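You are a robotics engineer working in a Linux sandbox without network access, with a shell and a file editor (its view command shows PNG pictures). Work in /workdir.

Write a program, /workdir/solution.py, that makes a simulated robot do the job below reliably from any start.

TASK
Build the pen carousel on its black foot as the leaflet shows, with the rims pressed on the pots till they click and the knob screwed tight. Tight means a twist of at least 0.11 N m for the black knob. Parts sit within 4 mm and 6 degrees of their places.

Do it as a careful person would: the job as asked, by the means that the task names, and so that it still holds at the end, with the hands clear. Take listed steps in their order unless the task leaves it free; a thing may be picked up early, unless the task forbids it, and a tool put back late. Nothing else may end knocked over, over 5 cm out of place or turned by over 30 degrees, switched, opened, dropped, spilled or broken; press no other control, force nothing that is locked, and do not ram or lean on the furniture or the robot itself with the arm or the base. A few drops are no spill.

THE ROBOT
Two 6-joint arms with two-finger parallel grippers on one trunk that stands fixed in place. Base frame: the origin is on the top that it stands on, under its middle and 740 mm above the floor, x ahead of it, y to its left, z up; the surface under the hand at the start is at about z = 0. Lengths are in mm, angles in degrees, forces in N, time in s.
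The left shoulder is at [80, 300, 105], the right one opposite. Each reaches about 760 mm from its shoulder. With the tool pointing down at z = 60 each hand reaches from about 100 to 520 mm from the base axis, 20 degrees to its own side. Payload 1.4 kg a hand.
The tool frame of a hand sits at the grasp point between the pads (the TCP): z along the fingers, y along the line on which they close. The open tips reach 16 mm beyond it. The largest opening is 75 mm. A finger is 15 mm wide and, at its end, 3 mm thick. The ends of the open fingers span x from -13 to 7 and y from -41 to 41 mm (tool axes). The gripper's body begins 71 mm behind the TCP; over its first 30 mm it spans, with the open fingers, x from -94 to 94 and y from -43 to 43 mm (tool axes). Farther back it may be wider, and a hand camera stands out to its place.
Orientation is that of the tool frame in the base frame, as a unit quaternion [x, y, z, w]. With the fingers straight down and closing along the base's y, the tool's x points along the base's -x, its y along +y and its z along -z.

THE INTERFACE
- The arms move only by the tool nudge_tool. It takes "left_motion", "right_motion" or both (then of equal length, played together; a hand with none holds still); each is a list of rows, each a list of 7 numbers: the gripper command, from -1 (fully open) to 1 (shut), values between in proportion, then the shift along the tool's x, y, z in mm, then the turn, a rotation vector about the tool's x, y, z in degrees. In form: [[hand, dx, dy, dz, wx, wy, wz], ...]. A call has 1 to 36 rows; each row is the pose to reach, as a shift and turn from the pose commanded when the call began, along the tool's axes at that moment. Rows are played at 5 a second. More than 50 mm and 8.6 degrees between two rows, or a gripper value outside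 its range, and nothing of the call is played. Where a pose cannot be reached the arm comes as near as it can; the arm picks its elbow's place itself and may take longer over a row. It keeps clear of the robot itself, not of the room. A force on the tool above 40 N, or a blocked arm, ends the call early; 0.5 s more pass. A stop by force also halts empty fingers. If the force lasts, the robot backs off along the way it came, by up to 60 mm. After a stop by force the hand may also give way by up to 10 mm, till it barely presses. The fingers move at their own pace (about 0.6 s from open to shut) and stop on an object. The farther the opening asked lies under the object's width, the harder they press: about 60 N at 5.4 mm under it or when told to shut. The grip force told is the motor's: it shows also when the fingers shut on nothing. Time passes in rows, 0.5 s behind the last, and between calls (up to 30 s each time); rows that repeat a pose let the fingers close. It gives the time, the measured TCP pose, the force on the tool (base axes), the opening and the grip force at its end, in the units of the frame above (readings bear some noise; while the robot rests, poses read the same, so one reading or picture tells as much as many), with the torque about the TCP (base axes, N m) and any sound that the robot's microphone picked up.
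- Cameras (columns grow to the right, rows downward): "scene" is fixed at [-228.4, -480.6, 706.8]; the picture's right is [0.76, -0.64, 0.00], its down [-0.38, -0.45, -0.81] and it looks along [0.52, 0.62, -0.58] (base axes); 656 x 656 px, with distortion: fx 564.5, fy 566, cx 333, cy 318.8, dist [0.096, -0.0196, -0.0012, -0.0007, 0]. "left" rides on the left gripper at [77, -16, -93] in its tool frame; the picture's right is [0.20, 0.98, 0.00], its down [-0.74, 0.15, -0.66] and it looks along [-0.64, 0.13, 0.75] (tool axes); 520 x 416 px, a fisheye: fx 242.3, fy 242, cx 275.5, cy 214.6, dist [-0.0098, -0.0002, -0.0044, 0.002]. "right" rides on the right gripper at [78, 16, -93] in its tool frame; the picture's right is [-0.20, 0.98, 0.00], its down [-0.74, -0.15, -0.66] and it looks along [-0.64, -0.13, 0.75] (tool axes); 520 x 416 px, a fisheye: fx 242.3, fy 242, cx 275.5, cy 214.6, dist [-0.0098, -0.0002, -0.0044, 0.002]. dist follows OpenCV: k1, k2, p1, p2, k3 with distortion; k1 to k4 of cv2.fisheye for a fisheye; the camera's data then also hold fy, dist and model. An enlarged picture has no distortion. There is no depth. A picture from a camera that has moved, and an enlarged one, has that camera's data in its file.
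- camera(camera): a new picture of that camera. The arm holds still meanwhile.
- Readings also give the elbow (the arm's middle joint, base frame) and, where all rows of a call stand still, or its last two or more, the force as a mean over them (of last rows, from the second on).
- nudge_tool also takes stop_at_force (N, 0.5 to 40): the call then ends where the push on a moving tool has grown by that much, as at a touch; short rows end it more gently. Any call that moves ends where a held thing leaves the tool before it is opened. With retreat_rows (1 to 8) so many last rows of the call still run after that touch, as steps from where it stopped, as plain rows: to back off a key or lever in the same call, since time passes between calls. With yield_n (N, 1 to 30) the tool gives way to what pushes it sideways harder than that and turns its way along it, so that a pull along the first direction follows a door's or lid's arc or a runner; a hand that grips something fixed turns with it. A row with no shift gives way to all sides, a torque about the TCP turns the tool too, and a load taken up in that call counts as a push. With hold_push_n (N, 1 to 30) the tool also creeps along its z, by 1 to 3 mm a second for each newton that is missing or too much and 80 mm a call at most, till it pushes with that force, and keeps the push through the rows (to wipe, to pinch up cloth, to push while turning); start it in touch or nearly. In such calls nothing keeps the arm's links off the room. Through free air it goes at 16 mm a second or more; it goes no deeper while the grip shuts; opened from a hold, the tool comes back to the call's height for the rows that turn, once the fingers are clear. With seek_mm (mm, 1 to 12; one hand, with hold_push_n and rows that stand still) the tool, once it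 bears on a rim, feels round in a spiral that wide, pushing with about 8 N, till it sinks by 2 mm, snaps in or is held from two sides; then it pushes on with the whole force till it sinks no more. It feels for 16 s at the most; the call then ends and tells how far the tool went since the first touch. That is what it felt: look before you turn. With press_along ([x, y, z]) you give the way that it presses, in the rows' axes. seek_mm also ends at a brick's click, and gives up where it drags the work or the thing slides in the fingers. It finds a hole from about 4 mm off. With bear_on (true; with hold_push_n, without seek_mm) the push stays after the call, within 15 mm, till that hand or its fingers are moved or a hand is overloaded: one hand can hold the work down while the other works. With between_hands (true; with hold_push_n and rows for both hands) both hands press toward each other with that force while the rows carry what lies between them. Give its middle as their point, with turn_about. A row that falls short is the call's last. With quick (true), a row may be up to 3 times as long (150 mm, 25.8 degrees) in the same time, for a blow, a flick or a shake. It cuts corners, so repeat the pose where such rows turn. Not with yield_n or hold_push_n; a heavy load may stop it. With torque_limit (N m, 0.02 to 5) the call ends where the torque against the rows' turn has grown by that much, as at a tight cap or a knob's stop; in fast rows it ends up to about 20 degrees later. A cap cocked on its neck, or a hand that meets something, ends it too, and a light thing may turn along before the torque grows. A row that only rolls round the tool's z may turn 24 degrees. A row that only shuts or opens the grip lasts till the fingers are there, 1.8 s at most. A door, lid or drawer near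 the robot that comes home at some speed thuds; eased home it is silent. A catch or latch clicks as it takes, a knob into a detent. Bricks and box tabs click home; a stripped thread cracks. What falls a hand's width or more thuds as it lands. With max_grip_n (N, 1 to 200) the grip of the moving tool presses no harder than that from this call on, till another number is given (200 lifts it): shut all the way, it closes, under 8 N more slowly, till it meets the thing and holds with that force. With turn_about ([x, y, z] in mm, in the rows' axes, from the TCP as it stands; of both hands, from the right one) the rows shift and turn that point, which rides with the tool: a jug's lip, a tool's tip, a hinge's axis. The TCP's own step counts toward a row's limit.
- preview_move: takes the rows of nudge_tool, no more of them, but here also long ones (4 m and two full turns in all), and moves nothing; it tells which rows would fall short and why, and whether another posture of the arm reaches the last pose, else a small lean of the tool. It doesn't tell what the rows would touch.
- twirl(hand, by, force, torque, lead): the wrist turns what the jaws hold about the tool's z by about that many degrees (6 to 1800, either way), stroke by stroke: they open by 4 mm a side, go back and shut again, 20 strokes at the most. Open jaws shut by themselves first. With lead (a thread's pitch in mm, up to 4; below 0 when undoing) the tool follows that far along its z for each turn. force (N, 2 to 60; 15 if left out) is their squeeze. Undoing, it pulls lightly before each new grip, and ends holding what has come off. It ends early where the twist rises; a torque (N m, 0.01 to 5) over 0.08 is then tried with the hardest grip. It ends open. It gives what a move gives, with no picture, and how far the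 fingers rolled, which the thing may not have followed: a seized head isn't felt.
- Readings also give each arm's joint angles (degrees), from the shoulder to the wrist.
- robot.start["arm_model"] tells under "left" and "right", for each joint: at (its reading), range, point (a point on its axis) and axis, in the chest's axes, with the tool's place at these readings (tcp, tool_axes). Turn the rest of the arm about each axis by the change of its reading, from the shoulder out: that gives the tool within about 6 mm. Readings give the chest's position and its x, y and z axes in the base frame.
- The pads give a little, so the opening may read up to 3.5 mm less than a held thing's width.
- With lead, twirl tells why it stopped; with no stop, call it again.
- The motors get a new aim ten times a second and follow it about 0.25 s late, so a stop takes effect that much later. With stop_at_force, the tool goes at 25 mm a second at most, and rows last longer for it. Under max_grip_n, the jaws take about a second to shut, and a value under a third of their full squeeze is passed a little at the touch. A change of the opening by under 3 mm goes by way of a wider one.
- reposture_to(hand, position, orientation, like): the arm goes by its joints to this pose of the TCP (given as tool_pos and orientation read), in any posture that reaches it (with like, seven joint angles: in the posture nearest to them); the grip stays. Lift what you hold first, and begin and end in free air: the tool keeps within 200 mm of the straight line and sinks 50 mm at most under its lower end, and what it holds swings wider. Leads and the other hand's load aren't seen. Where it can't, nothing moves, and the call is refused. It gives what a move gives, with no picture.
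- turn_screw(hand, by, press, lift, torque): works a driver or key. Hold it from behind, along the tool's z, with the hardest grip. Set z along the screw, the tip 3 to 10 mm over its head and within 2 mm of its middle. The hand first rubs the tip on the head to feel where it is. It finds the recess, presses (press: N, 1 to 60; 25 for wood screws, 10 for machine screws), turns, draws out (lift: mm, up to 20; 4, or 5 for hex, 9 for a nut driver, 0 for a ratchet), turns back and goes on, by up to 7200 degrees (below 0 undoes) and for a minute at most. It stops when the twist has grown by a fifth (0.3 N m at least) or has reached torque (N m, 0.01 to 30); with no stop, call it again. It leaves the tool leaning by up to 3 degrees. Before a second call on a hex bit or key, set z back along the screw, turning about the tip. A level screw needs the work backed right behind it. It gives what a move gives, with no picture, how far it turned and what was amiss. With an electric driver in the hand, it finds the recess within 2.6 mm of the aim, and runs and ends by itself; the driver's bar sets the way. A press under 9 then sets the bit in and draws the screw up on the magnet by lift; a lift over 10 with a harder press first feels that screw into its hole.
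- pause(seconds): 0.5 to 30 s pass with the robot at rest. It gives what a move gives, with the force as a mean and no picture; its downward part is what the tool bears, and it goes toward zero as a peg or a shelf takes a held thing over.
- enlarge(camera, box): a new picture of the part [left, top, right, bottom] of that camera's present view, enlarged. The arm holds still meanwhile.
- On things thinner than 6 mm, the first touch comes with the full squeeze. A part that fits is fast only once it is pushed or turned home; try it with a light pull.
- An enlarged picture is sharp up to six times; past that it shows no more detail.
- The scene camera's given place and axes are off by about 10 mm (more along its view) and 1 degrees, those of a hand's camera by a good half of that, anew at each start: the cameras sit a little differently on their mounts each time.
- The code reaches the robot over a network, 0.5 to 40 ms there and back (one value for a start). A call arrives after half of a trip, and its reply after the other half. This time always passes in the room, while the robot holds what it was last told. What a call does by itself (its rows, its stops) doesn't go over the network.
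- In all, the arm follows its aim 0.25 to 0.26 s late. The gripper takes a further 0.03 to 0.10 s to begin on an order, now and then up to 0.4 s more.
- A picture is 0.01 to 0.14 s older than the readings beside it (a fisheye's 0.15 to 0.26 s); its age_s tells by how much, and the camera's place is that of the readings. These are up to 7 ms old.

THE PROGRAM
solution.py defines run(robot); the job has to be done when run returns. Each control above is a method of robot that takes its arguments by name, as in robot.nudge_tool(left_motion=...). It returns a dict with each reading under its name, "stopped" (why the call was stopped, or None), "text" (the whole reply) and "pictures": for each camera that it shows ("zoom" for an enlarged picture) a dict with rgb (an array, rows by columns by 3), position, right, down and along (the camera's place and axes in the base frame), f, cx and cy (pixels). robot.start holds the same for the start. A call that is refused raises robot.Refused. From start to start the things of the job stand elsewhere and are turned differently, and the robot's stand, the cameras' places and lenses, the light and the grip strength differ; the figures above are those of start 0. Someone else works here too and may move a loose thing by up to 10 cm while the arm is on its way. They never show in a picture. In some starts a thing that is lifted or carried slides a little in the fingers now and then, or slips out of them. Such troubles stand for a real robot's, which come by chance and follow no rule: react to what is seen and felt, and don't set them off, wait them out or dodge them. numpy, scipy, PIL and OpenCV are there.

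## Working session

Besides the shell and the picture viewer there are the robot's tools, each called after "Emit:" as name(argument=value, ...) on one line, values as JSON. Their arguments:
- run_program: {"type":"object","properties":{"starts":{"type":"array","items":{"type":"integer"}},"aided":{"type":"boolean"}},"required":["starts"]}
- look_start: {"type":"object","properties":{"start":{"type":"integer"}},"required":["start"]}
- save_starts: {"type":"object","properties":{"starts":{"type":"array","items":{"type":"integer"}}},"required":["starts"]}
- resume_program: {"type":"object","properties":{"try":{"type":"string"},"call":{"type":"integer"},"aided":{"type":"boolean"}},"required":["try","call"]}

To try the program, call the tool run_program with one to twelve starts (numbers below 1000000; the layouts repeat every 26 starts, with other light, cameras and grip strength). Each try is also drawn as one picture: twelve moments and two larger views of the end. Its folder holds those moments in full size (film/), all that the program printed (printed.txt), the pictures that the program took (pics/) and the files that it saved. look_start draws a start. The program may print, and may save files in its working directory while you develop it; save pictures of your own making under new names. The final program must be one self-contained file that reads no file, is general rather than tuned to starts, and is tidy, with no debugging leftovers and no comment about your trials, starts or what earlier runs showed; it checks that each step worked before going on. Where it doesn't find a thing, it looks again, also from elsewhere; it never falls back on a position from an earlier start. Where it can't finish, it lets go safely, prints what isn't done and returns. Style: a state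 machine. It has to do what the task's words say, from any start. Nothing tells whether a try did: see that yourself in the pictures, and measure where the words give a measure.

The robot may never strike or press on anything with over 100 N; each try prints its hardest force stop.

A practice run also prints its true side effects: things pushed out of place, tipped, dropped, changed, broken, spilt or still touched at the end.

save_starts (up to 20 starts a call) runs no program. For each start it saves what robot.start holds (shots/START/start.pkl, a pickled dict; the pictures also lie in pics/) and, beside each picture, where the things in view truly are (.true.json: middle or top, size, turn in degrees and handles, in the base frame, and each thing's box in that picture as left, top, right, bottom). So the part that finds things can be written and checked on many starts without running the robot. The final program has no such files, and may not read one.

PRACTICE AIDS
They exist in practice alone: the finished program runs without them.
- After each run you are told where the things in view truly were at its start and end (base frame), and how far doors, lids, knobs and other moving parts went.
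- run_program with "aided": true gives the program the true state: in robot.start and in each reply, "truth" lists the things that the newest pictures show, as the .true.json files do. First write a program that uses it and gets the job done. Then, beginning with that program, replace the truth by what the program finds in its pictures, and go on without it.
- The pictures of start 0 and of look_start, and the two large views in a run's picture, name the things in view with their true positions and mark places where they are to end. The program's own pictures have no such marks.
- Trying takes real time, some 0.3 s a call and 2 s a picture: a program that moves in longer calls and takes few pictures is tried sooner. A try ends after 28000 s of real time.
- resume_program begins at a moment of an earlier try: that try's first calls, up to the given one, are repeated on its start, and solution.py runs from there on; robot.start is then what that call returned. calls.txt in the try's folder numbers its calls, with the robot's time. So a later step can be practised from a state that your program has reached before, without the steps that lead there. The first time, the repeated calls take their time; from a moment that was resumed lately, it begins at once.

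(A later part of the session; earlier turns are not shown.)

```bash
cd /workdir && cat src/40_vision.py
```

```text
# ---------------------------------------------------------------------------------------------
# Pictures
# ---------------------------------------------------------------------------------------------

def ramp(value, zero, one):
    return np.clip((value - zero) / (one - zero), 0, 1)


def sample(image, pixels):
    pixels = pixels.astype(np.float32)
    return cv2.remap(image, pixels[..., 0], pixels[..., 1], cv2.INTER_LINEAR)


class Lens:
    """Where points, given in the camera's axes, show in its picture."""

    def __init__(self, picture):
        self.focal = np.array([picture["f"], picture.get("fy", picture["f"])])
        self.centre = np.array([picture["cx"], picture["cy"]])
        self.dist, self.fisheye = picture.get("dist"), picture.get("model") == "fisheye"
        self.size = np.array(picture["rgb"].shape[1::-1])

    def project(self, points):
        x, y, z, k = points[..., 0], points[..., 1], points[..., 2], self.dist
        if self.fisheye:
            radius = np.hypot(x, y) + 1e-9
            angle = np.arctan2(radius, z)
            t = angle * angle
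            scale = angle * (1 + t * (k[0] + t * (k[1] + t * (k[2] + t * k[3])))) / radius
            u, v = x * scale, y * scale
        else:
            u, v = x / np.maximum(z, 1), y / np.maximum(z, 1)
            if self.dist is not None:
                t = np.minimum(u * u + v * v, 1.5)
                scale = 1 + t * (k[0] + t * (k[1] + t * k[4]))
                u, v = (u * scale + 2 * k[2] * u * v + k[3] * (t + 2 * u * u),
                        v * scale + 2 * k[3] * u * v + k[2] * (t + 2 * v * v))
        return np.stack([u, v], -1) * self.focal + self.centre

    def shows(self, points, border=4):
        pixels = self.project(points)
        ahead = points[..., 2] > 0.48 * norm(points, axis=-1)
        return ahead & (pixels > border).all(-1) & (pixels < self.size - 1 - border).all(-1)


def picture_pose(picture):
    left, _, right = np.linalg.svd(np.c_[picture["right"], picture["down"], picture["along"]])
    return make_pose(picture["position"], left @ right)


def colour_cast(picture):
    """The colour that grey has in a wide picture, most of which is grey table and wall."""
    pixels = cv2.blur(picture["rgb"].astype(np.float32), (5, 5))[::3, ::3].reshape(-1, 3)
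    pixels = pixels[pixels.sum(1) >= np.percentile(pixels.sum(1), 45)] + 1
    tints = pixels / pixels.mean(1, keepdims=True)
    cast = np.median(tints, 0)
    for width in (0.04, 0.03, 0.02, 0.02):
        cast = np.average(tints, 0, np.exp(-((tints - cast) ** 2).sum(1) / width ** 2) + 1e-12)
    return cast.astype(np.float32)


@dataclass
class Match:
    """A fitted outline: its twist from the expected pose, what that tells, and how well it fits."""

    twist: np.ndarray
    information: np.ndarray
    pull: np.ndarray
    support: float
    surprise: float
    errors: dict
    colour: float = 1.0
    seen: float = 1.0

    @property
    def quality(self):
        return self.support * min(1.0, self.colour / 0.8)


class View:
    """One picture, with the means to fit an outline to it."""

    def __init__(self, picture, camera):
        self.camera, self.lens = camera, Lens(picture)
        self.image = picture["rgb"].astype(np.float32) / camera.cast
        self.image *= 140 / max(float(np.percentile(self.image[::4, ::4].max(2), 80)), 30.0)
        self.cache = {}
        self.gradient = self._gradient(cv2.GaussianBlur(self.image, (0, 0), 0.7 if self.lens.fisheye else 0.9))
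        self.faint = max(1.5, 2.2 * float(np.percentile(norm(self.gradient[::4, ::4], axis=2), 40)))

    @staticmethod
    def _gradient(image):
        return np.dstack([cv2.Sobel(image, -1, 1, 0), cv2.Sobel(image, -1, 0, 1)]) / 8

    def _shrunk(self, level):
        if level not in self.cache:
            self.cache[level] = (cv2.pyrDown(self._shrunk(level - 1)) if level
                                 else cv2.GaussianBlur(self.image, (0, 0), 0.7))
        return self.cache[level]

    def edge_map(self, level):
        """The direction of the edges, as the cosine and sine of twice its angle; small where there are none."""
        if ("edges", level) not in self.cache:
            gx, gy = np.split(self._gradient(self._shrunk(level)), 2, axis=2)
            xx, yy, xy = (gx * gx).sum(2), (gy * gy).sum(2), (gx * gy).sum(2)
            strongest = cv2.dilate(xx + yy, np.ones((3, 3), np.uint8))
            directions = np.dstack([xx - yy, 2 * xy]) / (strongest + 40)[..., None]
            self.cache["edges", level] = cv2.GaussianBlur(directions, (0, 0), 0.8)
        return self.cache["edges", level]

    def colour_map(self, colour, level=0):
        """How well each pixel agrees with a colour, from 0 to 1."""
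        if (colour, level) not in self.cache:
            red, green, blue = cv2.split(self._shrunk(level))
            light = (red + green + blue) / 3
            warm, yellow = (red - green) / (light + 6), (green - blue) / (light + 6)
            tint = np.hypot(red - green, green - blue) / (light + 25)
            factors = {
                "blue": lambda: ramp(yellow, -0.15, -0.3) * ramp(warm, -0.05, -0.15),
                "red": lambda: ramp(warm - yellow, 0.3, 0.6) * ramp(warm, 0.3, 0.5),
                "brass": lambda: ramp(yellow, 0.3, 0.48) * ramp(warm, 0.05, 0.14),
                "wood": lambda: ramp(warm, 0.14, 0.22) * ramp(yellow, 0.12, 0.2) * ramp(yellow, 0.7, 0.55),
                "beige": lambda: ramp(yellow, 0.05, 0.11) * ramp(yellow, 0.5, 0.38) * ramp(warm, 0.28, 0.19),
                "black": lambda: ramp(light, 75, 50) * ramp(tint, 0.3, 0.18),
                "silver": lambda: ramp(light, 15, 35) * ramp(tint, 0.35, 0.15),
            }
            self.cache[colour, level] = factors[colour]()
        return self.cache[colour, level]

    def _trace(self, pose, outline):
        """The outline's pixels and its normals there."""
        pixels = self.lens.project(transform(pose, outline.points))
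        along = unit(self.lens.project(transform(pose, outline.points + 0.05 * outline.tangents)) - pixels)
        return pixels, along[:, ::-1] * [-1, 1]

    def _flow(self, pose, points):
        """How each point's pixel moves with the twist of the pose: points by 2 by 6."""
        local = transform(pose, points)
        pixels = self.lens.project(local)
        shift = np.stack([(self.lens.project(local + 0.05 * axis) - pixels) / 0.05 for axis in pose[:3, :3].T], 2)
        return np.concatenate([shift, np.cross(points[:, None], shift) * RAD], 2)

    def guesses(self, pose, spread, outline, skin=None, colour=None, count=2):
        """Searches three sigmas round a pose. Gives the best twists with their scores, and the step in pixels."""
        outline = outline.only(np.unique(np.linspace(0, len(outline.points) - 1, 110).astype(int)))
        pixels, normals = self._trace(pose, outline)
        root = np.linalg.cholesky(spread + 1e-8 * np.eye(6))
        _, sizes, modes = np.linalg.svd(self._flow(pose, outline.points).reshape(-1, 6) @ root, full_matrices=False)
        reach = 3.2 * sizes / math.sqrt(len(pixels))
        step = max(1.4, float(np.sqrt(np.linalg.eigvalsh(np.cov(pixels.T))[0])) / 14)
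        while np.prod(2 * np.round(reach / step) + 1) > 5000:
            step *= 1.1
        axes = [np.arange(-round(r / step), round(r / step) + 1) for r in reach]
        nodes = np.stack(np.meshgrid(*axes), -1).reshape(-1, 6)
        sigmas = nodes * step * 3.2 / np.maximum(reach, 1e-9)
        near = norm(np.maximum(abs(nodes) - 0.5, 0) * step / np.maximum(reach, 1e-9), axis=1) < 1.15
        nodes, twists = nodes[near], sigmas[near] @ modes @ root.T
        turns = pose[:3, :3] @ Rotation.from_rotvec(twists[:, 3:], degrees=True).as_matrix()
        places = transform(pose, twists[:, :3])[:, None]
        level = max(0, round(math.log2(step / 1.4)))

        def gather(image, points):
            return sample(image, self.lens.project(points @ turns.transpose(0, 2, 1) + places) / 2 ** level)

        doubled = np.stack([normals[:, 0] ** 2 - normals[:, 1] ** 2, 2 * normals[:, 0] * normals[:, 1]], 1)
        scores = (gather(self.edge_map(level), outline.points) * doubled).sum(2).mean(1)
        if colour:
            scores *= gather(self.colour_map(colour, level), skin[::len(skin) // 40 + 1]).mean(1)
        found = []
        while len(found) < count and scores.max() > 0.08:
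            best = scores.argmax()
            found.append((twists[best], float(scores[best])))
            scores[norm(nodes - nodes[best], axis=1) < 2.9] = 0
        return found, step

    def _edges(self, pixels, normals, reach):
        """The distance along each normal to the likeliest edge, and whether there is one."""
        offsets = np.arange(-math.ceil(reach) - 1, math.ceil(reach) + 2)
        where = pixels[:, None] + offsets[:, None] * normals[:, None]
        if "gradient" not in self.cache:
            self.cache["gradient"] = [np.ascontiguousarray(half) for half in np.split(self.gradient, 2, axis=2)]
        gx, gy = (sample(half, where) for half in self.cache["gradient"])
        nx, ny = normals.T[:, :, None, None]
        across, along = norm(gx * nx + gy * ny, axis=2), norm(gx * ny - gy * nx, axis=2)[:, 1:-1]
        before, here, after = across[:, :-2], across[:, 1:-1], across[:, 2:]
        peak = (here >= before) & (here > after) & (here > self.faint) & (here > 1.6 * along)
        exact = offsets[1:-1] + np.where(peak, 0.5 * (before - after) / np.minimum(before - 2 * here + after, -1e-6), 0)
        merit = peak * np.sqrt(here) * np.exp(-(exact / reach) ** 2)
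        best = np.arange(len(pixels)), merit.argmax(1)
        return exact[best], peak[best]

    def fit(self, pose, spread, outline_at, twist, reach):
        """Pulls an outline onto the picture's edges, starting from a twist.

        Each curve may be a little wider or higher than its model, so that it alone cannot fix the distance.
        """
        prior = np.linalg.inv(spread + 1e-6 * np.eye(6))
        outline = outline_at(pose @ twist_pose(twist))
        if len(outline.points) < 14:
            return None
        pixel = float(np.median(norm(transform(pose, outline.points), axis=1))) / self.lens.focal[0]
        noise = 0.45 + 0.07 / pixel
        curves, member = np.unique(outline.curve, return_inverse=True)
        member = np.eye(len(curves))[member]
        slack = np.r_[[0.08 + 0.2 * pixel] * len(curves), [0.15 + 0.1 * pixel] * len(curves), 0.3, 0.3]
        for width in np.geomspace(max(reach, 3 * noise), 3 * noise, 4):
            now = pose @ twist_pose(twist)
            pixels, normals = self._trace(now, outline)
            gap, found = self._edges(pixels, normals, width)
            slope = (self._flow(now, outline.points) * normals[..., None]).sum(1)
            wider = (slope[:, :3] * outline.outward).sum(1)
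            slope = np.hstack([slope[:, :3] @ twist_pose(twist)[:3, :3].T, slope[:, 3:],
                               member * wider[:, None], member * slope[:, 2:3], normals])
            goal, miss = gap + slope[:, :6] @ twist, gap
            for scale in (1.0, 0.7, 0.5, 0.5):
                weight = found / (1 + (miss / (scale * width)) ** 2) ** 2 / (width / 3) ** 2
                matrix, vector = slope.T @ (slope * weight[:, None]), slope.T @ (weight * goal)
                matrix[6:, 6:] += np.diag(slack ** -2.0)
                others = np.linalg.solve(matrix[6:, 6:], np.c_[matrix[6:, :6], vector[6:]])
                information = matrix[:6, :6] - matrix[:6, 6:] @ others[:, :6]
                pull = vector[:6] - matrix[:6, 6:] @ others[:, 6]
                twist = np.linalg.solve(information + prior, pull)
                extra = others[:, 6] - others[:, :6] @ twist
                miss = goal - slope @ np.r_[twist, extra]
        support = float(np.mean(found & (abs(miss) < 1.7 * noise)))
        errors = {int(c): (extra[i], extra[len(curves) + i], member[:, i].sum(), member[:, i] @ (found & (abs(miss) < 1.7 * noise)), pixel) for i, c in enumerate(curves)}
        strain = float(((extra / slack) ** 2).sum())
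        return Match(twist, information, pull, support * float(ramp(strain, 200, 25)), float(twist @ prior @ twist), errors)
```

```bash
cd /workdir && cat src/60_arm.py
```

```text
# ---------------------------------------------------------------------------------------------
# Moving an arm
# ---------------------------------------------------------------------------------------------

class Setback(Exception):
    """Something did not go as planned."""


class Arm:
    """An arm: where its hand truly is, and how to bring it to a true pose in spite of friction."""

    WOBBLE = np.array([0.1, 0.12, 0.12, 0.2, 0.2, 0.2])
    STIFFNESS = np.array([1.4, 1.4, 1.4, 0.17, 0.17, 0.17])
    LEAD_PER_LOAD = np.outer([-0.09, 0.145], [0, 1, 0, 0, 0, 0])

    def __init__(self, robot, name, world):
        self.robot, self.name, self.world = robot, name, world
        self.side = 1 if name == "left" else -1
        self.base = arm_base(self.side)
        belief = self.belief = world.belief
        self.base_slot = belief.slot([3, 3, 3, 0.8, 0.8, 0.3])
        self.offset_slot = belief.slot([1.2, 1.5, 1.5, 2.2, 2.2, 2.2])
        self.sag_slot = belief.slot([0, 0.15, 0.25, 1.2, 1.2, 0])
        self.play_slot = belief.slot(0.1, [-0.22, -0.03, -0.03, -0.08, -0.2, -0.2])
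        self.scale_slot = belief.slot(0.6)
        self.wobble_slot = belief.slot(self.WOBBLE)
        self.joint_slots = slice(self.offset_slot.start, self.wobble_slot.stop)
        self.joints = None
        self.read(robot.start)
        self.command = self.joints.copy()
        self.lead = np.array([[-0.55, -0.7, -1.3, -1.0, -0.9, -0.7], [0.55, 0.05, 0.9, 0.95, 0.9, 0.75]])
        self.asked_opening = self.opening
        self.in_step = False
        self.direction, self.slack = np.zeros(6), np.zeros(6)
        self.camera = Camera(robot, name, belief, self)

    def read(self, reply):
        joints = np.delete(np.array(reply[self.name + "_joint angles"], float), 2)
        miss = reply[self.name + "_tool_pos"] - self.base - arm_chain(joints, self.side)[0][:3, 3]
        slope = arm_jacobian(joints, self.side)[:3]
        joints += slope.T @ np.linalg.solve(slope @ slope.T + 8 * np.eye(3), miss)
        if self.joints is not None and norm(joints - self.joints) > 0.3:
            self.belief.reset(self.wobble_slot, self.WOBBLE, keep=0.98 * math.exp(-norm(joints - self.joints) / 80))
        self.joints = joints
        self.opening = float(reply[self.name + "_grip_width"])
        self.force = np.array(reply[self.name + "_contact_force"], float)
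        self.torque = np.array(reply[self.name + "_ft_torque"], float)

    def read_pose(self):
        return shifted(arm_chain(self.joints, self.side)[0], self.base)

    def _error_terms(self, joints, slack):
        """What each joint's error grows with: nothing, its load, the motor's pull, its angle, and chance."""
        return np.array([np.ones(6), gravity_load(joints, self.side) - [0, 5, 4, 0.6, 0, 0], slack,
                         (joints - [20, 10, 100, 40, 90, 0]) * RAD, np.ones(6)])

    def _error(self, joints, slack):
        return (self._error_terms(joints, slack) * self.belief.mean[self.joint_slots].reshape(-1, 6)).sum(0)

    def _stand(self):
        return shifted(twist_pose(self.belief.mean[self.base_slot]), self.base)

    def true_joints(self):
        return self.joints + self._error(self.joints, self.slack)

    @property
    def pose(self):
        return self._stand() @ arm_chain(self.true_joints(), self.side)[0]

    def frame(self):
        joints = self.true_joints()
        hand = Frame(arm_chain(joints, self.side)[0])
        slope = np.kron(np.eye(2), hand.pose[:3, :3].T) @ arm_jacobian(joints, self.side)
        terms = self._error_terms(self.joints, self.slack)
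        hand.slope[:, self.joint_slots] = np.hstack([slope * term for term in terms])
        return Frame(make_pose(self.base)) @ self.belief.frame(self.base_slot) @ hand

    def solve(self, pose, margin=2.0, slack=0.0):
        """The joint readings at which the hand truly has this pose, or None if there are none."""
        true = arm_joints(inverse(self._stand()) @ pose, self.side)
        if true is None:
            return None
        joints = true - self._error(true - self.belief.mean[self.offset_slot], slack + np.zeros(6))
        return joints if (joints > JOINT_LOW + margin).all() and (joints < JOINT_HIGH - margin).all() else None

    def links(self, joints):
        """Balls that cover the links at these joint readings."""
        _, points, axes = arm_chain(joints + self.belief.mean[self.offset_slot], self.side)
        return link_balls(points + self.base, axes, self.side)

    def home(self):
        """A pose out of the way, from which the hand's camera still sees the foot."""
        foot = self.world.foot
        bearing = heading(foot.position - self.base) + 35 * self.side if foot.known else 0
        return stance_pose(self, np.r_[bearing, HOME[1:]])

    def bulk(self, pose):
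        """Balls that roughly cover the whole arm with its hand at a pose."""
        hand = np.c_[transform(pose, [(-35, 0, -60), (60, 0, -105)]), (90, 50)]
        return np.vstack([self.links(self.solve(pose, -20)), hand])

    def shadow_balls(self, with_camera):
        """The balls that can hide something from a camera, the fingers and palm left out."""
        hand = hand_balls(self.opening, self.side)[-15:None if with_camera else -10] + [0, 0, 0, 2]
        hand[:, :3] = transform(self.pose, hand[:, :3])
        return np.vstack([hand, self.links(self.joints) + [0, 0, 0, 6], [(*self.base[:2], 40, 50)]])

    def _take(self, reply):
        for arm in self.world.arms:
            arm.read(reply)
        self.world.heard += str(reply.get("heard") or "")
        trace("reply", self, reply)
        return reply

    def synchronise(self):
        """Gives the arm an absolute command, so that the relative ones that follow are known exactly."""
        joints = np.clip(self.joints, JOINT_LOW + 1, JOINT_HIGH - 1)
        pose = shifted(arm_chain(joints, self.side)[0], self.base)
        try:
            self._take(self.robot.reposture_to(hand=self.name, position=pose[:3, 3].tolist(),
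                                               orientation=Rotation.from_matrix(pose[:3, :3]).as_quat().tolist(),
                                               like=np.insert(joints, 2, 0).tolist()))
        except self.robot.Refused:
            return
        self.command, self.in_step = joints, True

    def _rows(self, commands):
        back = inverse(arm_chain(self.command, self.side)[0])
        grip = float(np.clip(1 - 2 * self.asked_opening / FULL_OPENING, -1, 1))
        return [[grip, *pose_twist(back @ arm_chain(joints, self.side)[0]).tolist()] for joints in commands]

    def send(self, commands, **options):
        """Plays joint commands, one for each row. Tells whether all were played."""
        commands = np.clip(commands, JOINT_LOW - [0, 0, 6, 0, 0, 0], JOINT_HIGH)
        steps = []
        for start, end in zip([self.command, *commands], commands):
            twist = pose_twist(inverse(arm_chain(start, self.side)[0]) @ arm_chain(end, self.side)[0])
            steps += list(np.linspace(start, end, int(max(norm(twist[:3]) / 46, norm(twist[3:]) / 8.2)) + 2)[1:])
        for first in range(0, len(steps), 36):
            batch = steps[first:first + 36]
            reply = self._take(self.robot.nudge_tool(**{self.name + "_motion": self._rows(batch)}, **options))
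            self.command = batch[-1]
            if reply["stopped"] or "out of reach" in reply["text"]:
                self.command, self.in_step = self.joints.copy(), False
                self.synchronise()
                return False
        return True

    def leads(self, joints):
        """How far a command must lie under (first row) or over each joint's angle to move it against friction."""
        return self.lead + self.LEAD_PER_LOAD * gravity_load(joints, self.side)

    def _commands(self, path):
        """The commands that take the joints through these readings, leading each by its friction."""
        commands, command, last = [], self.command, self.joints
        self.direction = np.zeros(6)
        for joints in path:
            moves = abs(joints - last) > np.where((joints - last) * self.direction > 0, 0, 0.09)
            self.direction = np.where(moves, np.sign(joints - last), self.direction)
            self.slack = np.clip(self.slack + moves * (joints - last) / 0.22, -1, 1)
            last = np.where(moves, joints, last)
            command = np.where(moves, joints + np.where(self.direction < 0, *self.leads(joints)), command)
            commands.append(command)
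        return commands

    def follow(self, path, free=True, rest=2, **options):
        """Moves through joint readings, then eases the motors so that friction holds the joints still.

        In free air a joint that has moved trails its command by just its friction, which is learnt from that.
        """
        before, commands = self.joints, self._commands(path)
        eased = path[-1] + self.leads(path[-1]).mean(0)
        played = self.send(commands + [commands[-1]] * rest + [eased], **options)
        if free and played:
            short = np.clip(path[-1] - self.joints, -1, 1) * (np.ptp([before, *path], axis=0) > 0.3)
            self.lead += short * (0.2 + 0.12 * self.direction * [[-1], [1]])
        return played

    def joint_path(self, poses, speed):
        """Joint readings, one for each row, that take the hand along true poses at `speed` mm a row."""
        way, last, slack = [self.joints], self.solve(self.pose, -9), self.slack
        for pose in poses:
            joints = self.solve(pose, 0.5)
            if joints is None:
                raise Setback(f"the {self.name} arm cannot reach so far")
            slack = np.where(abs(joints - last) > 0.09, np.sign(joints - last), slack)
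            last = np.where((joints - last) * slack > 0, joints, last)
            way.append(joints - self.belief.mean[self.play_slot] * slack)
        way = np.array(way)
        hands = [arm_chain(joints, self.side)[0] for joints in way]
        twists = np.array([pose_twist(inverse(a) @ b) for a, b in zip(hands, hands[1:])])
        lengths = np.max([norm(twists[:, :3], axis=1), 5 * norm(twists[:, 3:], axis=1),
                          3.5 * abs(np.diff(way, axis=0)).max(1)], 0)
        marks = np.r_[0, np.cumsum(lengths + 1e-6)]
        count = math.ceil(marks[-1] / speed) + 2
        pace = np.minimum(np.minimum(np.arange(1, count + 1) / 2, (np.arange(count, 0, -1) - 0.6) / 2.8), 1)
        stops = np.cumsum(pace) / pace.sum() * marks[-1]
        return np.stack([np.interp(stops, marks, column) for column in way.T], 1)

    def glide(self, poses, speed, **options):
        return self.follow(self.joint_path(poses, speed), **options)

    def straight(self, pose, speed, **options):
        return self.glide(stance_line(self, pose_stance(self, self.pose), pose_stance(self, pose), 5), speed, **options)

    def rise(self, height, speed=12):
        """Goes straight up, as far as that is within reach."""
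        poses = [shifted(self.pose, step * UP) for step in np.linspace(0, height, int(height / 5) + 2)[1:]]
        poses = list(itertools.takewhile(lambda pose: self.solve(pose, 0.5) is not None, poses))
        if poses:
            self.glide(poses, speed, free=False)

    def travel(self, pose):
        """Goes to a pose by a free way."""
        load = self.load
        legs = Planner(self.world, self, max(self.opening, self.asked_opening), self.world.layout(), load=load).way(pose)
        trace("travel", self.name, pose_stance(self, pose), legs and [len(leg) for leg in legs])
        if legs is None:
            raise Setback(f"the {self.name} arm has no free way")
        if not self.in_step:
            self.synchronise()
        for leg in legs:
            played = self.glide(leg, 28 if load else 38)
            self.check_grip()
            if not played or norm(self.miss(leg[-1])) > 20:
                raise Setback(f"the {self.name} arm was held up on its way")

    def go_home(self):
        if norm(self.miss(self.home())) > 20:
            self.travel(self.home())

    @property
    def load(self):
        return next((thing for thing in self.world.things if thing.carrier is self), None)

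    def grips(self, kind):
        return -5 < self.opening - kind.width < 3

    def check_grip(self):
        if self.load and not self.grips(self.load.kind):
            raise Setback(f"the {self.load.kind.name} has slipped out of the fingers")

    def miss(self, pose, point=PAD):
        """From where a point of the hand (tool axes) is to where this pose would put it."""
        return transform(pose, point) - transform(self.pose, point)

    def settle(self, pose, point=PAD, within=0.7, tries=4):
        """Brings a point of the hand to its place, the last bit with the wrist alone. Gives the level miss."""
        for _ in range(tries):
            miss, turn = self.miss(pose, point), norm(pose_twist(inverse(self.pose) @ pose)[3:])
            trace("settle", _, miss, round(turn, 1))
            if norm(miss) > 3.5 or abs(miss[2]) > 0.8 + within or turn > 1 + within:
                self.glide([pose], 8)
            elif norm(miss[:2]) > within:
                step = np.zeros(6)
                step[3:5] = np.linalg.lstsq(self._slope(point)[:2, 3:5], miss[:2], rcond=0.2)[0]
                self.follow([self.joints + share * step for share in (0.6, 0.9)])
            else:
                break
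        trace("settled", self.miss(pose, point))
        return norm(self.miss(pose, point)[:2])

    def _slope(self, point):
        """How a point of the hand moves with each joint, in mm for a degree."""
        slope = arm_jacobian(self.true_joints(), self.side)
        return slope[:3] + np.cross(slope[3:].T, self.pose[:3, :3] @ point).T * RAD

    def push(self, joints, force, point):
        """Strains the soft joints from these readings so that a point of the hand pushes with a force."""
        strain = force @ self._slope(point) / RAD / 1000 / self.STIFFNESS
        leads = self.leads(joints)
        lead = np.where([0, 1, 1, 0, 0, 0], np.where(strain < 0, *leads), leads.mean(0))
        self.send([self.command + share * (joints + lead + strain - self.command) for share in (0.3, 0.6, 0.85, 1)])

    def relax(self):
        self.send(np.linspace(self.command, self.joints + self.leads(self.joints).mean(0), 4)[1:])

    def set_opening(self, opening):
        self.asked_opening = min(opening, FULL_OPENING)
        return self.send([self.command] * 3)

    def shut(self, squeeze):
        self.asked_opening = 0.0
        return self.send([self.command] * 5, max_grip_n=squeeze)
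```

```bash
cd /workdir && cat src/70_planner.py src/80_scout.py
```

```text
# ---------------------------------------------------------------------------------------------
# Finding a free way
# ---------------------------------------------------------------------------------------------

HOVER = 14.0
AWKWARD = 3.0
STROKE = 120.0
HOME = np.array([0.0, 175, 245, 0, 35, 0])


def pose_stance(arm, pose):
    """A hand's pose as a stance: the pads' bearing, distance and height from the arm, swivel, tilt and roll."""
    pad = transform(pose, PAD)
    azimuth, tilt, roll = Rotation.from_matrix(pose[:3, :3] @ rot_x(180)).as_euler("ZYX", degrees=True)
    bearing = heading(pad - arm.base)
    return np.array([bearing, norm((pad - arm.base)[:2]), pad[2], wrap(azimuth - bearing - 180), tilt, roll])


def stance_pose(arm, stance):
    bearing, distance, height, swivel, tilt, roll = stance
    rotation = hand_rotation(bearing + 180 + swivel, tilt, roll)
    return make_pose(arm.base * [1, 1, 0] + rot_z(bearing) @ [distance, 0, height] - rotation @ PAD, rotation)


def stance_gap(a, b):
    """About how far the hand's farthest corner travels between stances."""
    change = abs(a - b)
    around = change[..., 0] * RAD * np.maximum((a[..., 1] + b[..., 1]) / 2, 150)
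    return np.hypot(around, norm(change[..., 1:3], axis=-1)) + 1.5 * norm(change[..., 3:], axis=-1)


def stance_line(arm, a, b, step=10):
    return [stance_pose(arm, stance) for stance in np.linspace(a, b, int(stance_gap(a, b) / step) + 2)[1:]]


class Planner:
    """Keeps one arm, and what it carries, clear of everything else; `alone` has the other arm at its home."""

    CLUTTER = 22

    def __init__(self, world, arm, opening, layout, ignore=(), load=None, alone=False):
        self.arm = arm
        self.hand = hand_balls(opening, arm.side)
        self.body = slice(2 * len(FINGER_BALLS), len(self.hand))
        if load:
            skin = transform(inverse(arm.pose) @ load.pose, load.kind.skin)
            self.hand = np.vstack([self.hand, np.c_[skin, np.full(len(skin), 1 + load.kind.radius / 25)]])
        self.columns = np.array([(0, 0, 28, 2000), (0, 0, 52, 80)] + [(*a.base[:2], 48, 130) for a in world.arms]
                                + [column for thing, pose in layout.items() if thing not in ignore
                                   for column in thing.kind.columns(pose)])
        other = world.other(arm)
        self.other = other.bulk(other.home() if alone else other.pose)
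        self.fence, self.sides = world.fence, world.sides

    def _gaps(self, balls, columns):
        beside = norm(balls[:, None, :2] - columns[:, :2], axis=2) - columns[:, 2]
        above = balls[:, 2:3] - columns[:, 3]
        to_columns = np.hypot(np.maximum(beside, 0), np.maximum(above, 0)).min(1)
        return np.minimum(to_columns, ball_gaps(balls[:, :3], self.other)) - balls[:, 3]

    def check(self, pose):
        """The smallest gap round the arm at a pose (below 0 if it can't be there), and how awkward the pose is."""
        joints = self.arm.solve(pose)
        if joints is None:
            return -99.0, 0.0
        hand, links = np.c_[transform(pose, self.hand[:, :3]), self.hand[:, 3]], self.arm.links(joints)
        gaps = self._gaps(hand, self.columns)
        gaps[self.body] -= 2
        floor = (hand[self.body, 2] - hand[self.body, 3]).min()
        _, y, _, radius = np.vstack([hand, links]).T
        wall = (np.minimum(y - self.sides[0], self.sides[1] - y) - radius).min()
        gap = min(gaps.min(), self._gaps(links[4:], self.columns).min() - 5, floor, wall,
                  own_gap(joints, self.arm.side) - 10)
        outside = ((hand[:, :2] @ self.fence[:, :2].T + self.fence[:, 2]).max(1) + hand[:, 3]).max()
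        cramp = np.minimum(joints - JOINT_LOW, JOINT_HIGH - joints).min()
        return gap, float(2 * ramp(floor, self.CLUTTER + 10, self.CLUTTER - 5) + 6 * ramp(outside, 35, 125)
                          + 2 * ramp(cramp, 10, 2) ** 2)

    def column_cost(self, pose, heights, least=1.5):
        """The cost of moving the hand up or down through these heights over a pose."""
        worst = 0.0
        for height in heights:
            gap, awkward = self.check(shifted(pose, height * UP))
            if gap < least:
                return math.inf
            worst = max(worst, awkward + 5 * float(ramp(gap, 18, 0)) ** 2)
        return worst

    def _line_cost(self, a, b, least):
        cost = 0.0
        poses = stance_line(self.arm, a, b)
        for pose in poses[3::4] + [pose for index, pose in enumerate(poses) if index % 4 != 3]:
            gap, awkward = self.check(pose)
            if gap < least:
                return math.inf
            cost += 0.3 * awkward + 4 * float(ramp(gap, 35, 5)) ** 2
        return cost / len(poses)

    def way(self, goal):
        """Poses that lead from where the hand is to a goal, or None."""
        ends = [pose_stance(self.arm, pose) for pose in (self.arm.pose, goal)]
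        gaps = [self.check(pose)[0] for pose in (self.arm.pose, goal)]
        if gaps[1] < 0:
            return None
        least = max(min(12, gaps[0] - 1, gaps[1] - 1), -5)
        nodes = [end + [0, -back, rise, 0, lean_back, 0] for end in ends for rise in (30, 70, 120, 180)
                 for back, lean_back in ((0, 0), (0, 15), (50, 0))]
        bearings = np.linspace(ends[0][0], ends[1][0], 3)
        nodes += [np.array([bearing, distance, height, 0, tilt, 0]) for bearing in bearings
                  for distance in (200, 300, 420) for height, tilt in ((150, 25), (230, 35), (300, 50))]
        nodes = np.array(ends + [node for node in nodes if self.check(stance_pose(self.arm, node))[0] > least])
        costs = stance_gap(nodes[:, None], nodes) + 25
        checked = set()
        while True:
            _, before = dijkstra(costs, indices=1, return_predecessors=True)
            if before[0] < 0:
                return None
            route = [0]
            while route[-1] != 1:
                route.append(before[route[-1]])
            legs = list(zip(route, route[1:]))
            fresh = [leg for leg in legs if frozenset(leg) not in checked]
            if not fresh:
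                return [stance_line(self.arm, nodes[a], nodes[b]) for a, b in legs]
            a, b = fresh[0]
            checked.add(frozenset((a, b)))
            costs[a, b] = costs[b, a] = costs[a, b] * (1 + self._line_cost(nodes[a], nodes[b], least))


@dataclass
class Step:
    """Where a part goes: to `seat`, in the axes of the part of an earlier step or (None) of the table.

    It begins to engage `depth` above its seat.
    """

    kind: Kind
    after: "Step | None"
    seat: np.ndarray
    depth: float
    thing: Thing | None = None
    done: bool = False

    @property
    def support(self):
        return self.after and self.after.thing

    def target(self, layout):
        return transform(layout[self.support], self.seat) if self.after else self.seat


@dataclass
class Grasp:
    """How a part is moved: the hand's tilt, its azimuth at both ends, and how far over its seat it is let go."""

    cost: float
    thing: Thing = None
    arm: Arm = None
    tilt: float = 0.0
    pick_azimuth: float = 0.0
    place_azimuth: float = 0.0
    slide: float = 0.0
    pick_cost: float = math.inf
    step: Step = None


class GraspPlanner:
    """Chooses the arm and the hand's angles for moving a part, with the parts laid out as given."""

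    TILTS = (0, 10, 15, 20, 25, 30, 35, 40, 45, 50, 53)
    SWIVELS = sorted(range(-120, 121, 15), key=abs)

    def __init__(self, world, layout):
        self.world, self.layout = world, layout

    def _azimuths(self, arm, position):
        bearing = 15 * round(heading(position - arm.base) / 15)
        return [(bearing + 180 + swivel, (swivel / 90) ** 2) for swivel in self.SWIVELS]

    def picks(self, thing, arm, tilt, limit, ignore=()):
        """Yields (cost, azimuth) for the ways to pick a part up that cost less than `limit`."""
        kind, position = thing.kind, self.layout[thing][:3, 3]
        planner = Planner(self.world, arm, kind.opening, self.layout, (thing, *ignore), alone=True)
        for azimuth, cost in self._azimuths(arm, position):
            if cost < limit:
                cost += planner.column_cost(hand_pose(position + kind.grip_height * UP, azimuth, tilt), (0, 32, 16))
                if cost < limit:
                    yield cost, azimuth

    def places(self, thing, step, arm, tilt, limit):
        """Yields (cost, azimuth, slide). The first parts slide the last way down, as the post meets the palm."""
        kind, position = thing.kind, step.target(self.layout)
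        ignore = (thing, *(self.world.all(DISH) if kind is COLLAR and step.support else ()),
                  *([step.support] if kind is RIM else ()))
        planner = Planner(self.world, arm, kind.opening, self.layout, ignore, alone=True)
        stroke = STROKE if kind is KNOB and step.support else 0
        for azimuth, cost in self._azimuths(arm, position):
            if cost >= limit:
                return
            pad, top, slide = position + kind.grip_height * UP, step.depth + HOVER, 0
            pose = hand_pose(pad, azimuth + stroke / 2, tilt)
            if kind in (RING, TURNTABLE) and step.support:
                slide = next((height for height in range(0, 100, 4) if planner.check(shifted(pose, height * UP))[0] > 4), 100)
            cost += slide / 40 + planner.column_cost(pose, np.linspace(top + 6, slide + 12 * (slide > 0), 4))
            for turn in np.arange(-stroke / 2, stroke / 2, STROKE / 4):
                cost += planner.column_cost(hand_pose(pad, azimuth + turn, tilt), (0, step.depth)) / 2
            if cost < limit:
                yield cost, azimuth + stroke / 2, slide

    def best(self, thing, step, enough=0.0):
        """The cheapest way to bring a part to a step's seat; the search ends early at one that is cheap enough."""
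        best = Grasp(math.inf)
        ideal = 10 if thing.kind is RIM else 28
        for tilt, arm in itertools.product(sorted(self.TILTS, key=lambda tilt: abs(tilt - ideal)), self.world.arms):
            base = ((tilt - ideal) / 25) ** 2 + norm(step.target(self.layout) - arm.base) / 1500
            picks = sorted(self.picks(thing, arm, tilt, best.cost - base))
            places = list(self.places(thing, step, arm, tilt, best.cost - base - picks[0][0])) if picks else []
            for (pick, start), (place, end, slide) in itertools.product(picks, places):
                cost = base + pick + place + (thing.kind is TURNTABLE) * abs(wrap(end - start, 120)) / 5
                if cost < best.cost:
                    best = Grasp(cost, thing, arm, tilt, start, end, slide, pick, step)
            if best.pick_cost < enough:
                break
        return best

    def choose(self, step, things, enough):
        """The grasp for a step. Of like parts, those near the foot go first, as they get harder to reach."""
        grasps = []
        for thing in sorted(things, key=lambda thing: norm(self.layout[thing][:3, 3] - self.world.foot.position)):
            grasps.append(self.best(thing, step, enough))
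            if grasps[-1].pick_cost < AWKWARD:
                return grasps[-1]
            grasps[-1].thing = thing
        return min(grasps, key=lambda grasp: grasp.cost)

    def free_spots(self, thing):
        """Spots on the table with room for a part, the roomiest and handiest first."""
        foot = self.world.foot.position
        spots = np.array([foot * [1, 1, 0] + (x, y, 0) for x in range(-300, 301, 25) for y in range(-300, 301, 25)])
        columns = np.array([(0, 0, 60, 0), (*foot[:2], TURNTABLE.radius + 10, 0)]
                           + [(*arm.base[:2], 110, 0) for arm in self.world.arms]
                           + [column for other, pose in self.layout.items() if other is not thing
                              for column in other.kind.columns(pose)])
        room = (cdist(spots[:, :2], columns[:, :2]) - columns[:, 2]).min(1) - thing.kind.radius
        inside = -(spots[:, :2] @ self.world.ground[:, :2].T + self.world.ground[:, 2]).max(1) - thing.kind.radius
        arm = min(self.world.arms, key=lambda arm: norm(arm.base - foot))
        costs = abs(norm((spots - arm.base)[:, :2], axis=1) - 350) / 100 - np.minimum(room, 60) / 20 - np.minimum(inside, 30) / 30
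        chosen = []
        for index in np.argsort(costs):
            if room[index] > 18 and inside[index] > 0 and all(norm(spots[index] - spot) > 40 for spot in chosen):
                chosen.append(spots[index])
        return chosen[:16]

    def set_aside(self, thing, worth):
        """The best way to move a part to a free spot, with `worth(pose)` as the further cost of having it there."""
        best, least = None, math.inf
        for spot in self.free_spots(thing):
            later = worth(make_pose(spot))
            if later < least:
                grasp = self.best(thing, Step(thing.kind, None, spot, 0), enough=1)
                if later + grasp.cost < least:
                    best, least = grasp, later + grasp.cost
                    if least - grasp.pick_cost < 2:
                        break
        return best

    def can_pick(self, thing, ignore=()):
        return any(next(self.picks(thing, arm, tilt, math.inf, ignore), None)
                   for tilt, arm in itertools.product(self.TILTS, self.world.arms))


def forecast(world, steps):
    """Plays the open steps through in thought. Yields each with its grasp and the layout at its turn."""
    layout = world.layout()
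    loose = [thing for thing in layout if not thing.built_in]
    for step in steps:
        things = [thing for thing in loose if thing.kind is step.kind]
        if step.done or not things or step.support is None:
            continue
        grasp = GraspPlanner(world, layout).choose(step, things, enough=1)
        step.thing = grasp.thing
        yield step, grasp, layout
        loose.remove(step.thing)
        layout = {**layout, step.thing: make_pose(step.target(layout), layout[step.thing][:3, :3])}


def next_grasp(world, steps, may_clear):
    """The next move: the leaflet's next step, or first setting aside a part that would be hard to get at."""
    now = GraspPlanner(world, world.layout())
    current = next(step for step in steps if not step.done)
    for step, grasp, layout in forecast(world, steps) if may_clear else ():
        thing = step.thing
        reach = norm((thing.position - world.foot.position)[:2]) - thing.kind.radius
        crowds = current.kind is TURNTABLE and step is not current and thing.kind.height > 20 and reach < TURNTABLE.radius + 7
        trace("forecast", thing.kind.name, round(grasp.pick_cost, 1), crowds) if crowds or grasp.pick_cost > 1 else 0
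        if not crowds and grasp.pick_cost < AWKWARD or (step is current and grasp.cost < math.inf):
            continue
        if now.can_pick(thing):
            movers = [thing]
        else:
            movers = [other for other in now.layout if not other.built_in and other.kind not in (TURNTABLE, current.kind)
                      and other is not thing and norm(other.position - thing.position) < 220 and now.can_pick(thing, [other])]
        for mover in movers:
            def worth(pose):
                cost = GraspPlanner(world, {**layout, mover: pose}).best(thing, step, enough=0.5).pick_cost
                return cost if cost < AWKWARD else math.inf if mover is thing else 3

            aside = now.set_aside(mover, worth)
            if aside and (crowds or aside.pick_cost < grasp.pick_cost - 1):
                return aside
    things = [thing for thing in now.layout if thing.kind is current.kind and not thing.built_in]
    grasp = now.choose(current, things, enough=0)
    if grasp.cost == math.inf:
        raise Setback(f"no hand can bring the {current.kind.name} to its place")
    return grasp


# ---------------------------------------------------------------------------------------------
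# Finding the parts
# ---------------------------------------------------------------------------------------------

class Scout:
    """Looks for the parts whose places aren't known, and has each find confirmed by a second camera."""

    TILE = 150.0

    def __init__(self, world):
        self.world = world
        spots = np.array([(x, y, 0) for x in np.arange(0, 800, SPOT_STEP) for y in np.arange(-700, 701, SPOT_STEP)])
        self.spots = spots[cdist(spots, [arm.base for arm in world.arms]).min(1) < 740]
        self.mistakes = []

    def missing(self):
        return [thing for thing in self.world.things if not thing.known]

    def middle(self):
        known = self.world.known()
        return np.mean([thing.position for thing in known], 0) if known else np.array([350.0, 0, 0])

    def _occupied(self, kind, position):
        return (any(norm((thing.position - position)[:2]) < 0.8 * (thing.kind.radius + kind.radius)
                    for thing in self.world.known() if thing.position[2] < kind.height)
                or sum(kind is other and norm(position - place) < 20 for other, place in self.mistakes) > 1)

    def scan(self, view, spots):
        """Takes the best candidates in a picture for the missing parts."""
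        kinds = dict.fromkeys(thing.kind for thing in self.missing())
        found = [(quality, kind, pose) for kind in kinds for quality, pose in self.world.candidates(view, kind, spots)]
        for quality, kind, pose in sorted(found, key=lambda item: -item[0]):
            thing = next((thing for thing in self.missing() if thing.kind is kind), None)
            if thing and quality > 0.5 and not self._occupied(kind, pose[:3, 3]):
                trace("found", kind.name, pose[:2, 3], round(quality, 2))
                thing.put(pose, [20, 20, 0.2, 0.15, 0.15, 3 * (kind is TURNTABLE)])
                if not self.world.track(view, thing):
                    thing.forget()

    def scan_tiles(self, camera, spots):
        """Goes over the spots in enlarged pictures, in their order."""
        spots = spots[camera.lens.shows(transform(inverse(camera.frame().pose), spots))]
        spots = spots[~self.world.screen(camera)(spots + 15 * UP)]
        while len(spots) and self.missing():
            near = spots[norm(spots - spots[0], axis=1) < 1.5 * self.TILE]
            inside = norm(spots - (near.mean(0) + spots[0]) / 2, axis=1) < self.TILE
            corners = (spots[inside, None] + box_corners((-40, 40), (-40, 40), (0, 60))).reshape(-1, 3)
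            self.scan(camera.close_up(corners), self.spots[cdist(self.spots, spots[inside]).min(1) < 1.1 * SPOT_STEP])
            spots = spots[~inside]

    def confirm(self):
        """Drops the finds that no second camera bears out."""
        for thing in self.world.known():
            if len(thing.witnesses) < 2 and self.world.inspect(thing, witnesses=2) is False:
                trace("dropped", thing.kind.name, thing.position)
                self.mistakes.append((thing.kind, thing.position))
                thing.forget()
        self.world.draw_fence()

    def around(self, middles, radius):
        gaps = cdist(self.spots[:, :2], np.array(middles)[:, :2]).min(1)
        return self.spots[np.argsort(gaps)][:np.sum(gaps < radius)]

    def look_from(self, arm, turn, distance, height, swivel, tilt):
        """Looks with a hand's camera from a stance toward the parts, or one farther out if that isn't free."""
        world = self.world
        planner = Planner(world, arm, arm.opening, world.layout())
        bearing = heading(self.middle() - arm.base) + turn * arm.side
        for farther in (0, 40, 80, 120):
            pose = stance_pose(arm, [bearing, distance + farther, height, swivel * arm.side, tilt, 0])
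            if planner.check(pose)[0] > 15 and planner.way(pose):
                arm.travel(pose)
                self.look_round(arm)
                return

    def look_round(self, arm):
        view = arm.camera.wide()
        self.world.track_all(view)
        self.scan(view, self.around([self.middle()], 450))

    def survey(self):
        """Finds the parts in the scene camera, then lets each hand look at them, which calibrates it."""
        world = self.world
        self.scan(world.scene.wide(), self.spots)
        self.scan_tiles(world.scene, self.around([self.middle()], 330 if len(world.known()) > 3 else 900))
        for arm in world.arms:
            self.look_from(arm, 8, 175, 245, 0, 35)
            self.look_from(arm, -12, 200, 215, 20, 22)
            arm.go_home()
            self.look_round(arm)
        self.confirm()

    def search(self):
        """Looks for missing parts: where they were last, then all round, then from other places."""
        world = self.world
        hints = [thing.last_seen for thing in self.missing() if thing.last_seen is not None]
        for spots in ([self.around(hints, 140)] if hints else []) + [self.around([self.middle()], 380)]:
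            for camera in world.cameras:
                if self.missing():
                    self.scan_tiles(camera, spots)
                    self.confirm()
        for arm in sorted(world.arms, key=lambda arm: norm(arm.base - self.middle())):
            far = min(norm(self.middle() - arm.base), 400)
            for turn, distance, swivel in ((0, 175, 0), (-35, 220, 0), (35, 220, 0), (-25, far, 45), (25, far, -45)):
                if self.missing():
                    world.other(arm).go_home()
                    self.look_from(arm, turn, distance, 235, swivel, 35 if swivel else 25)
                    self.scan_tiles(world.scene, self.around(hints or [self.middle()], 140 if hints else 330))
                    self.confirm()
        self.mistakes.clear()
```

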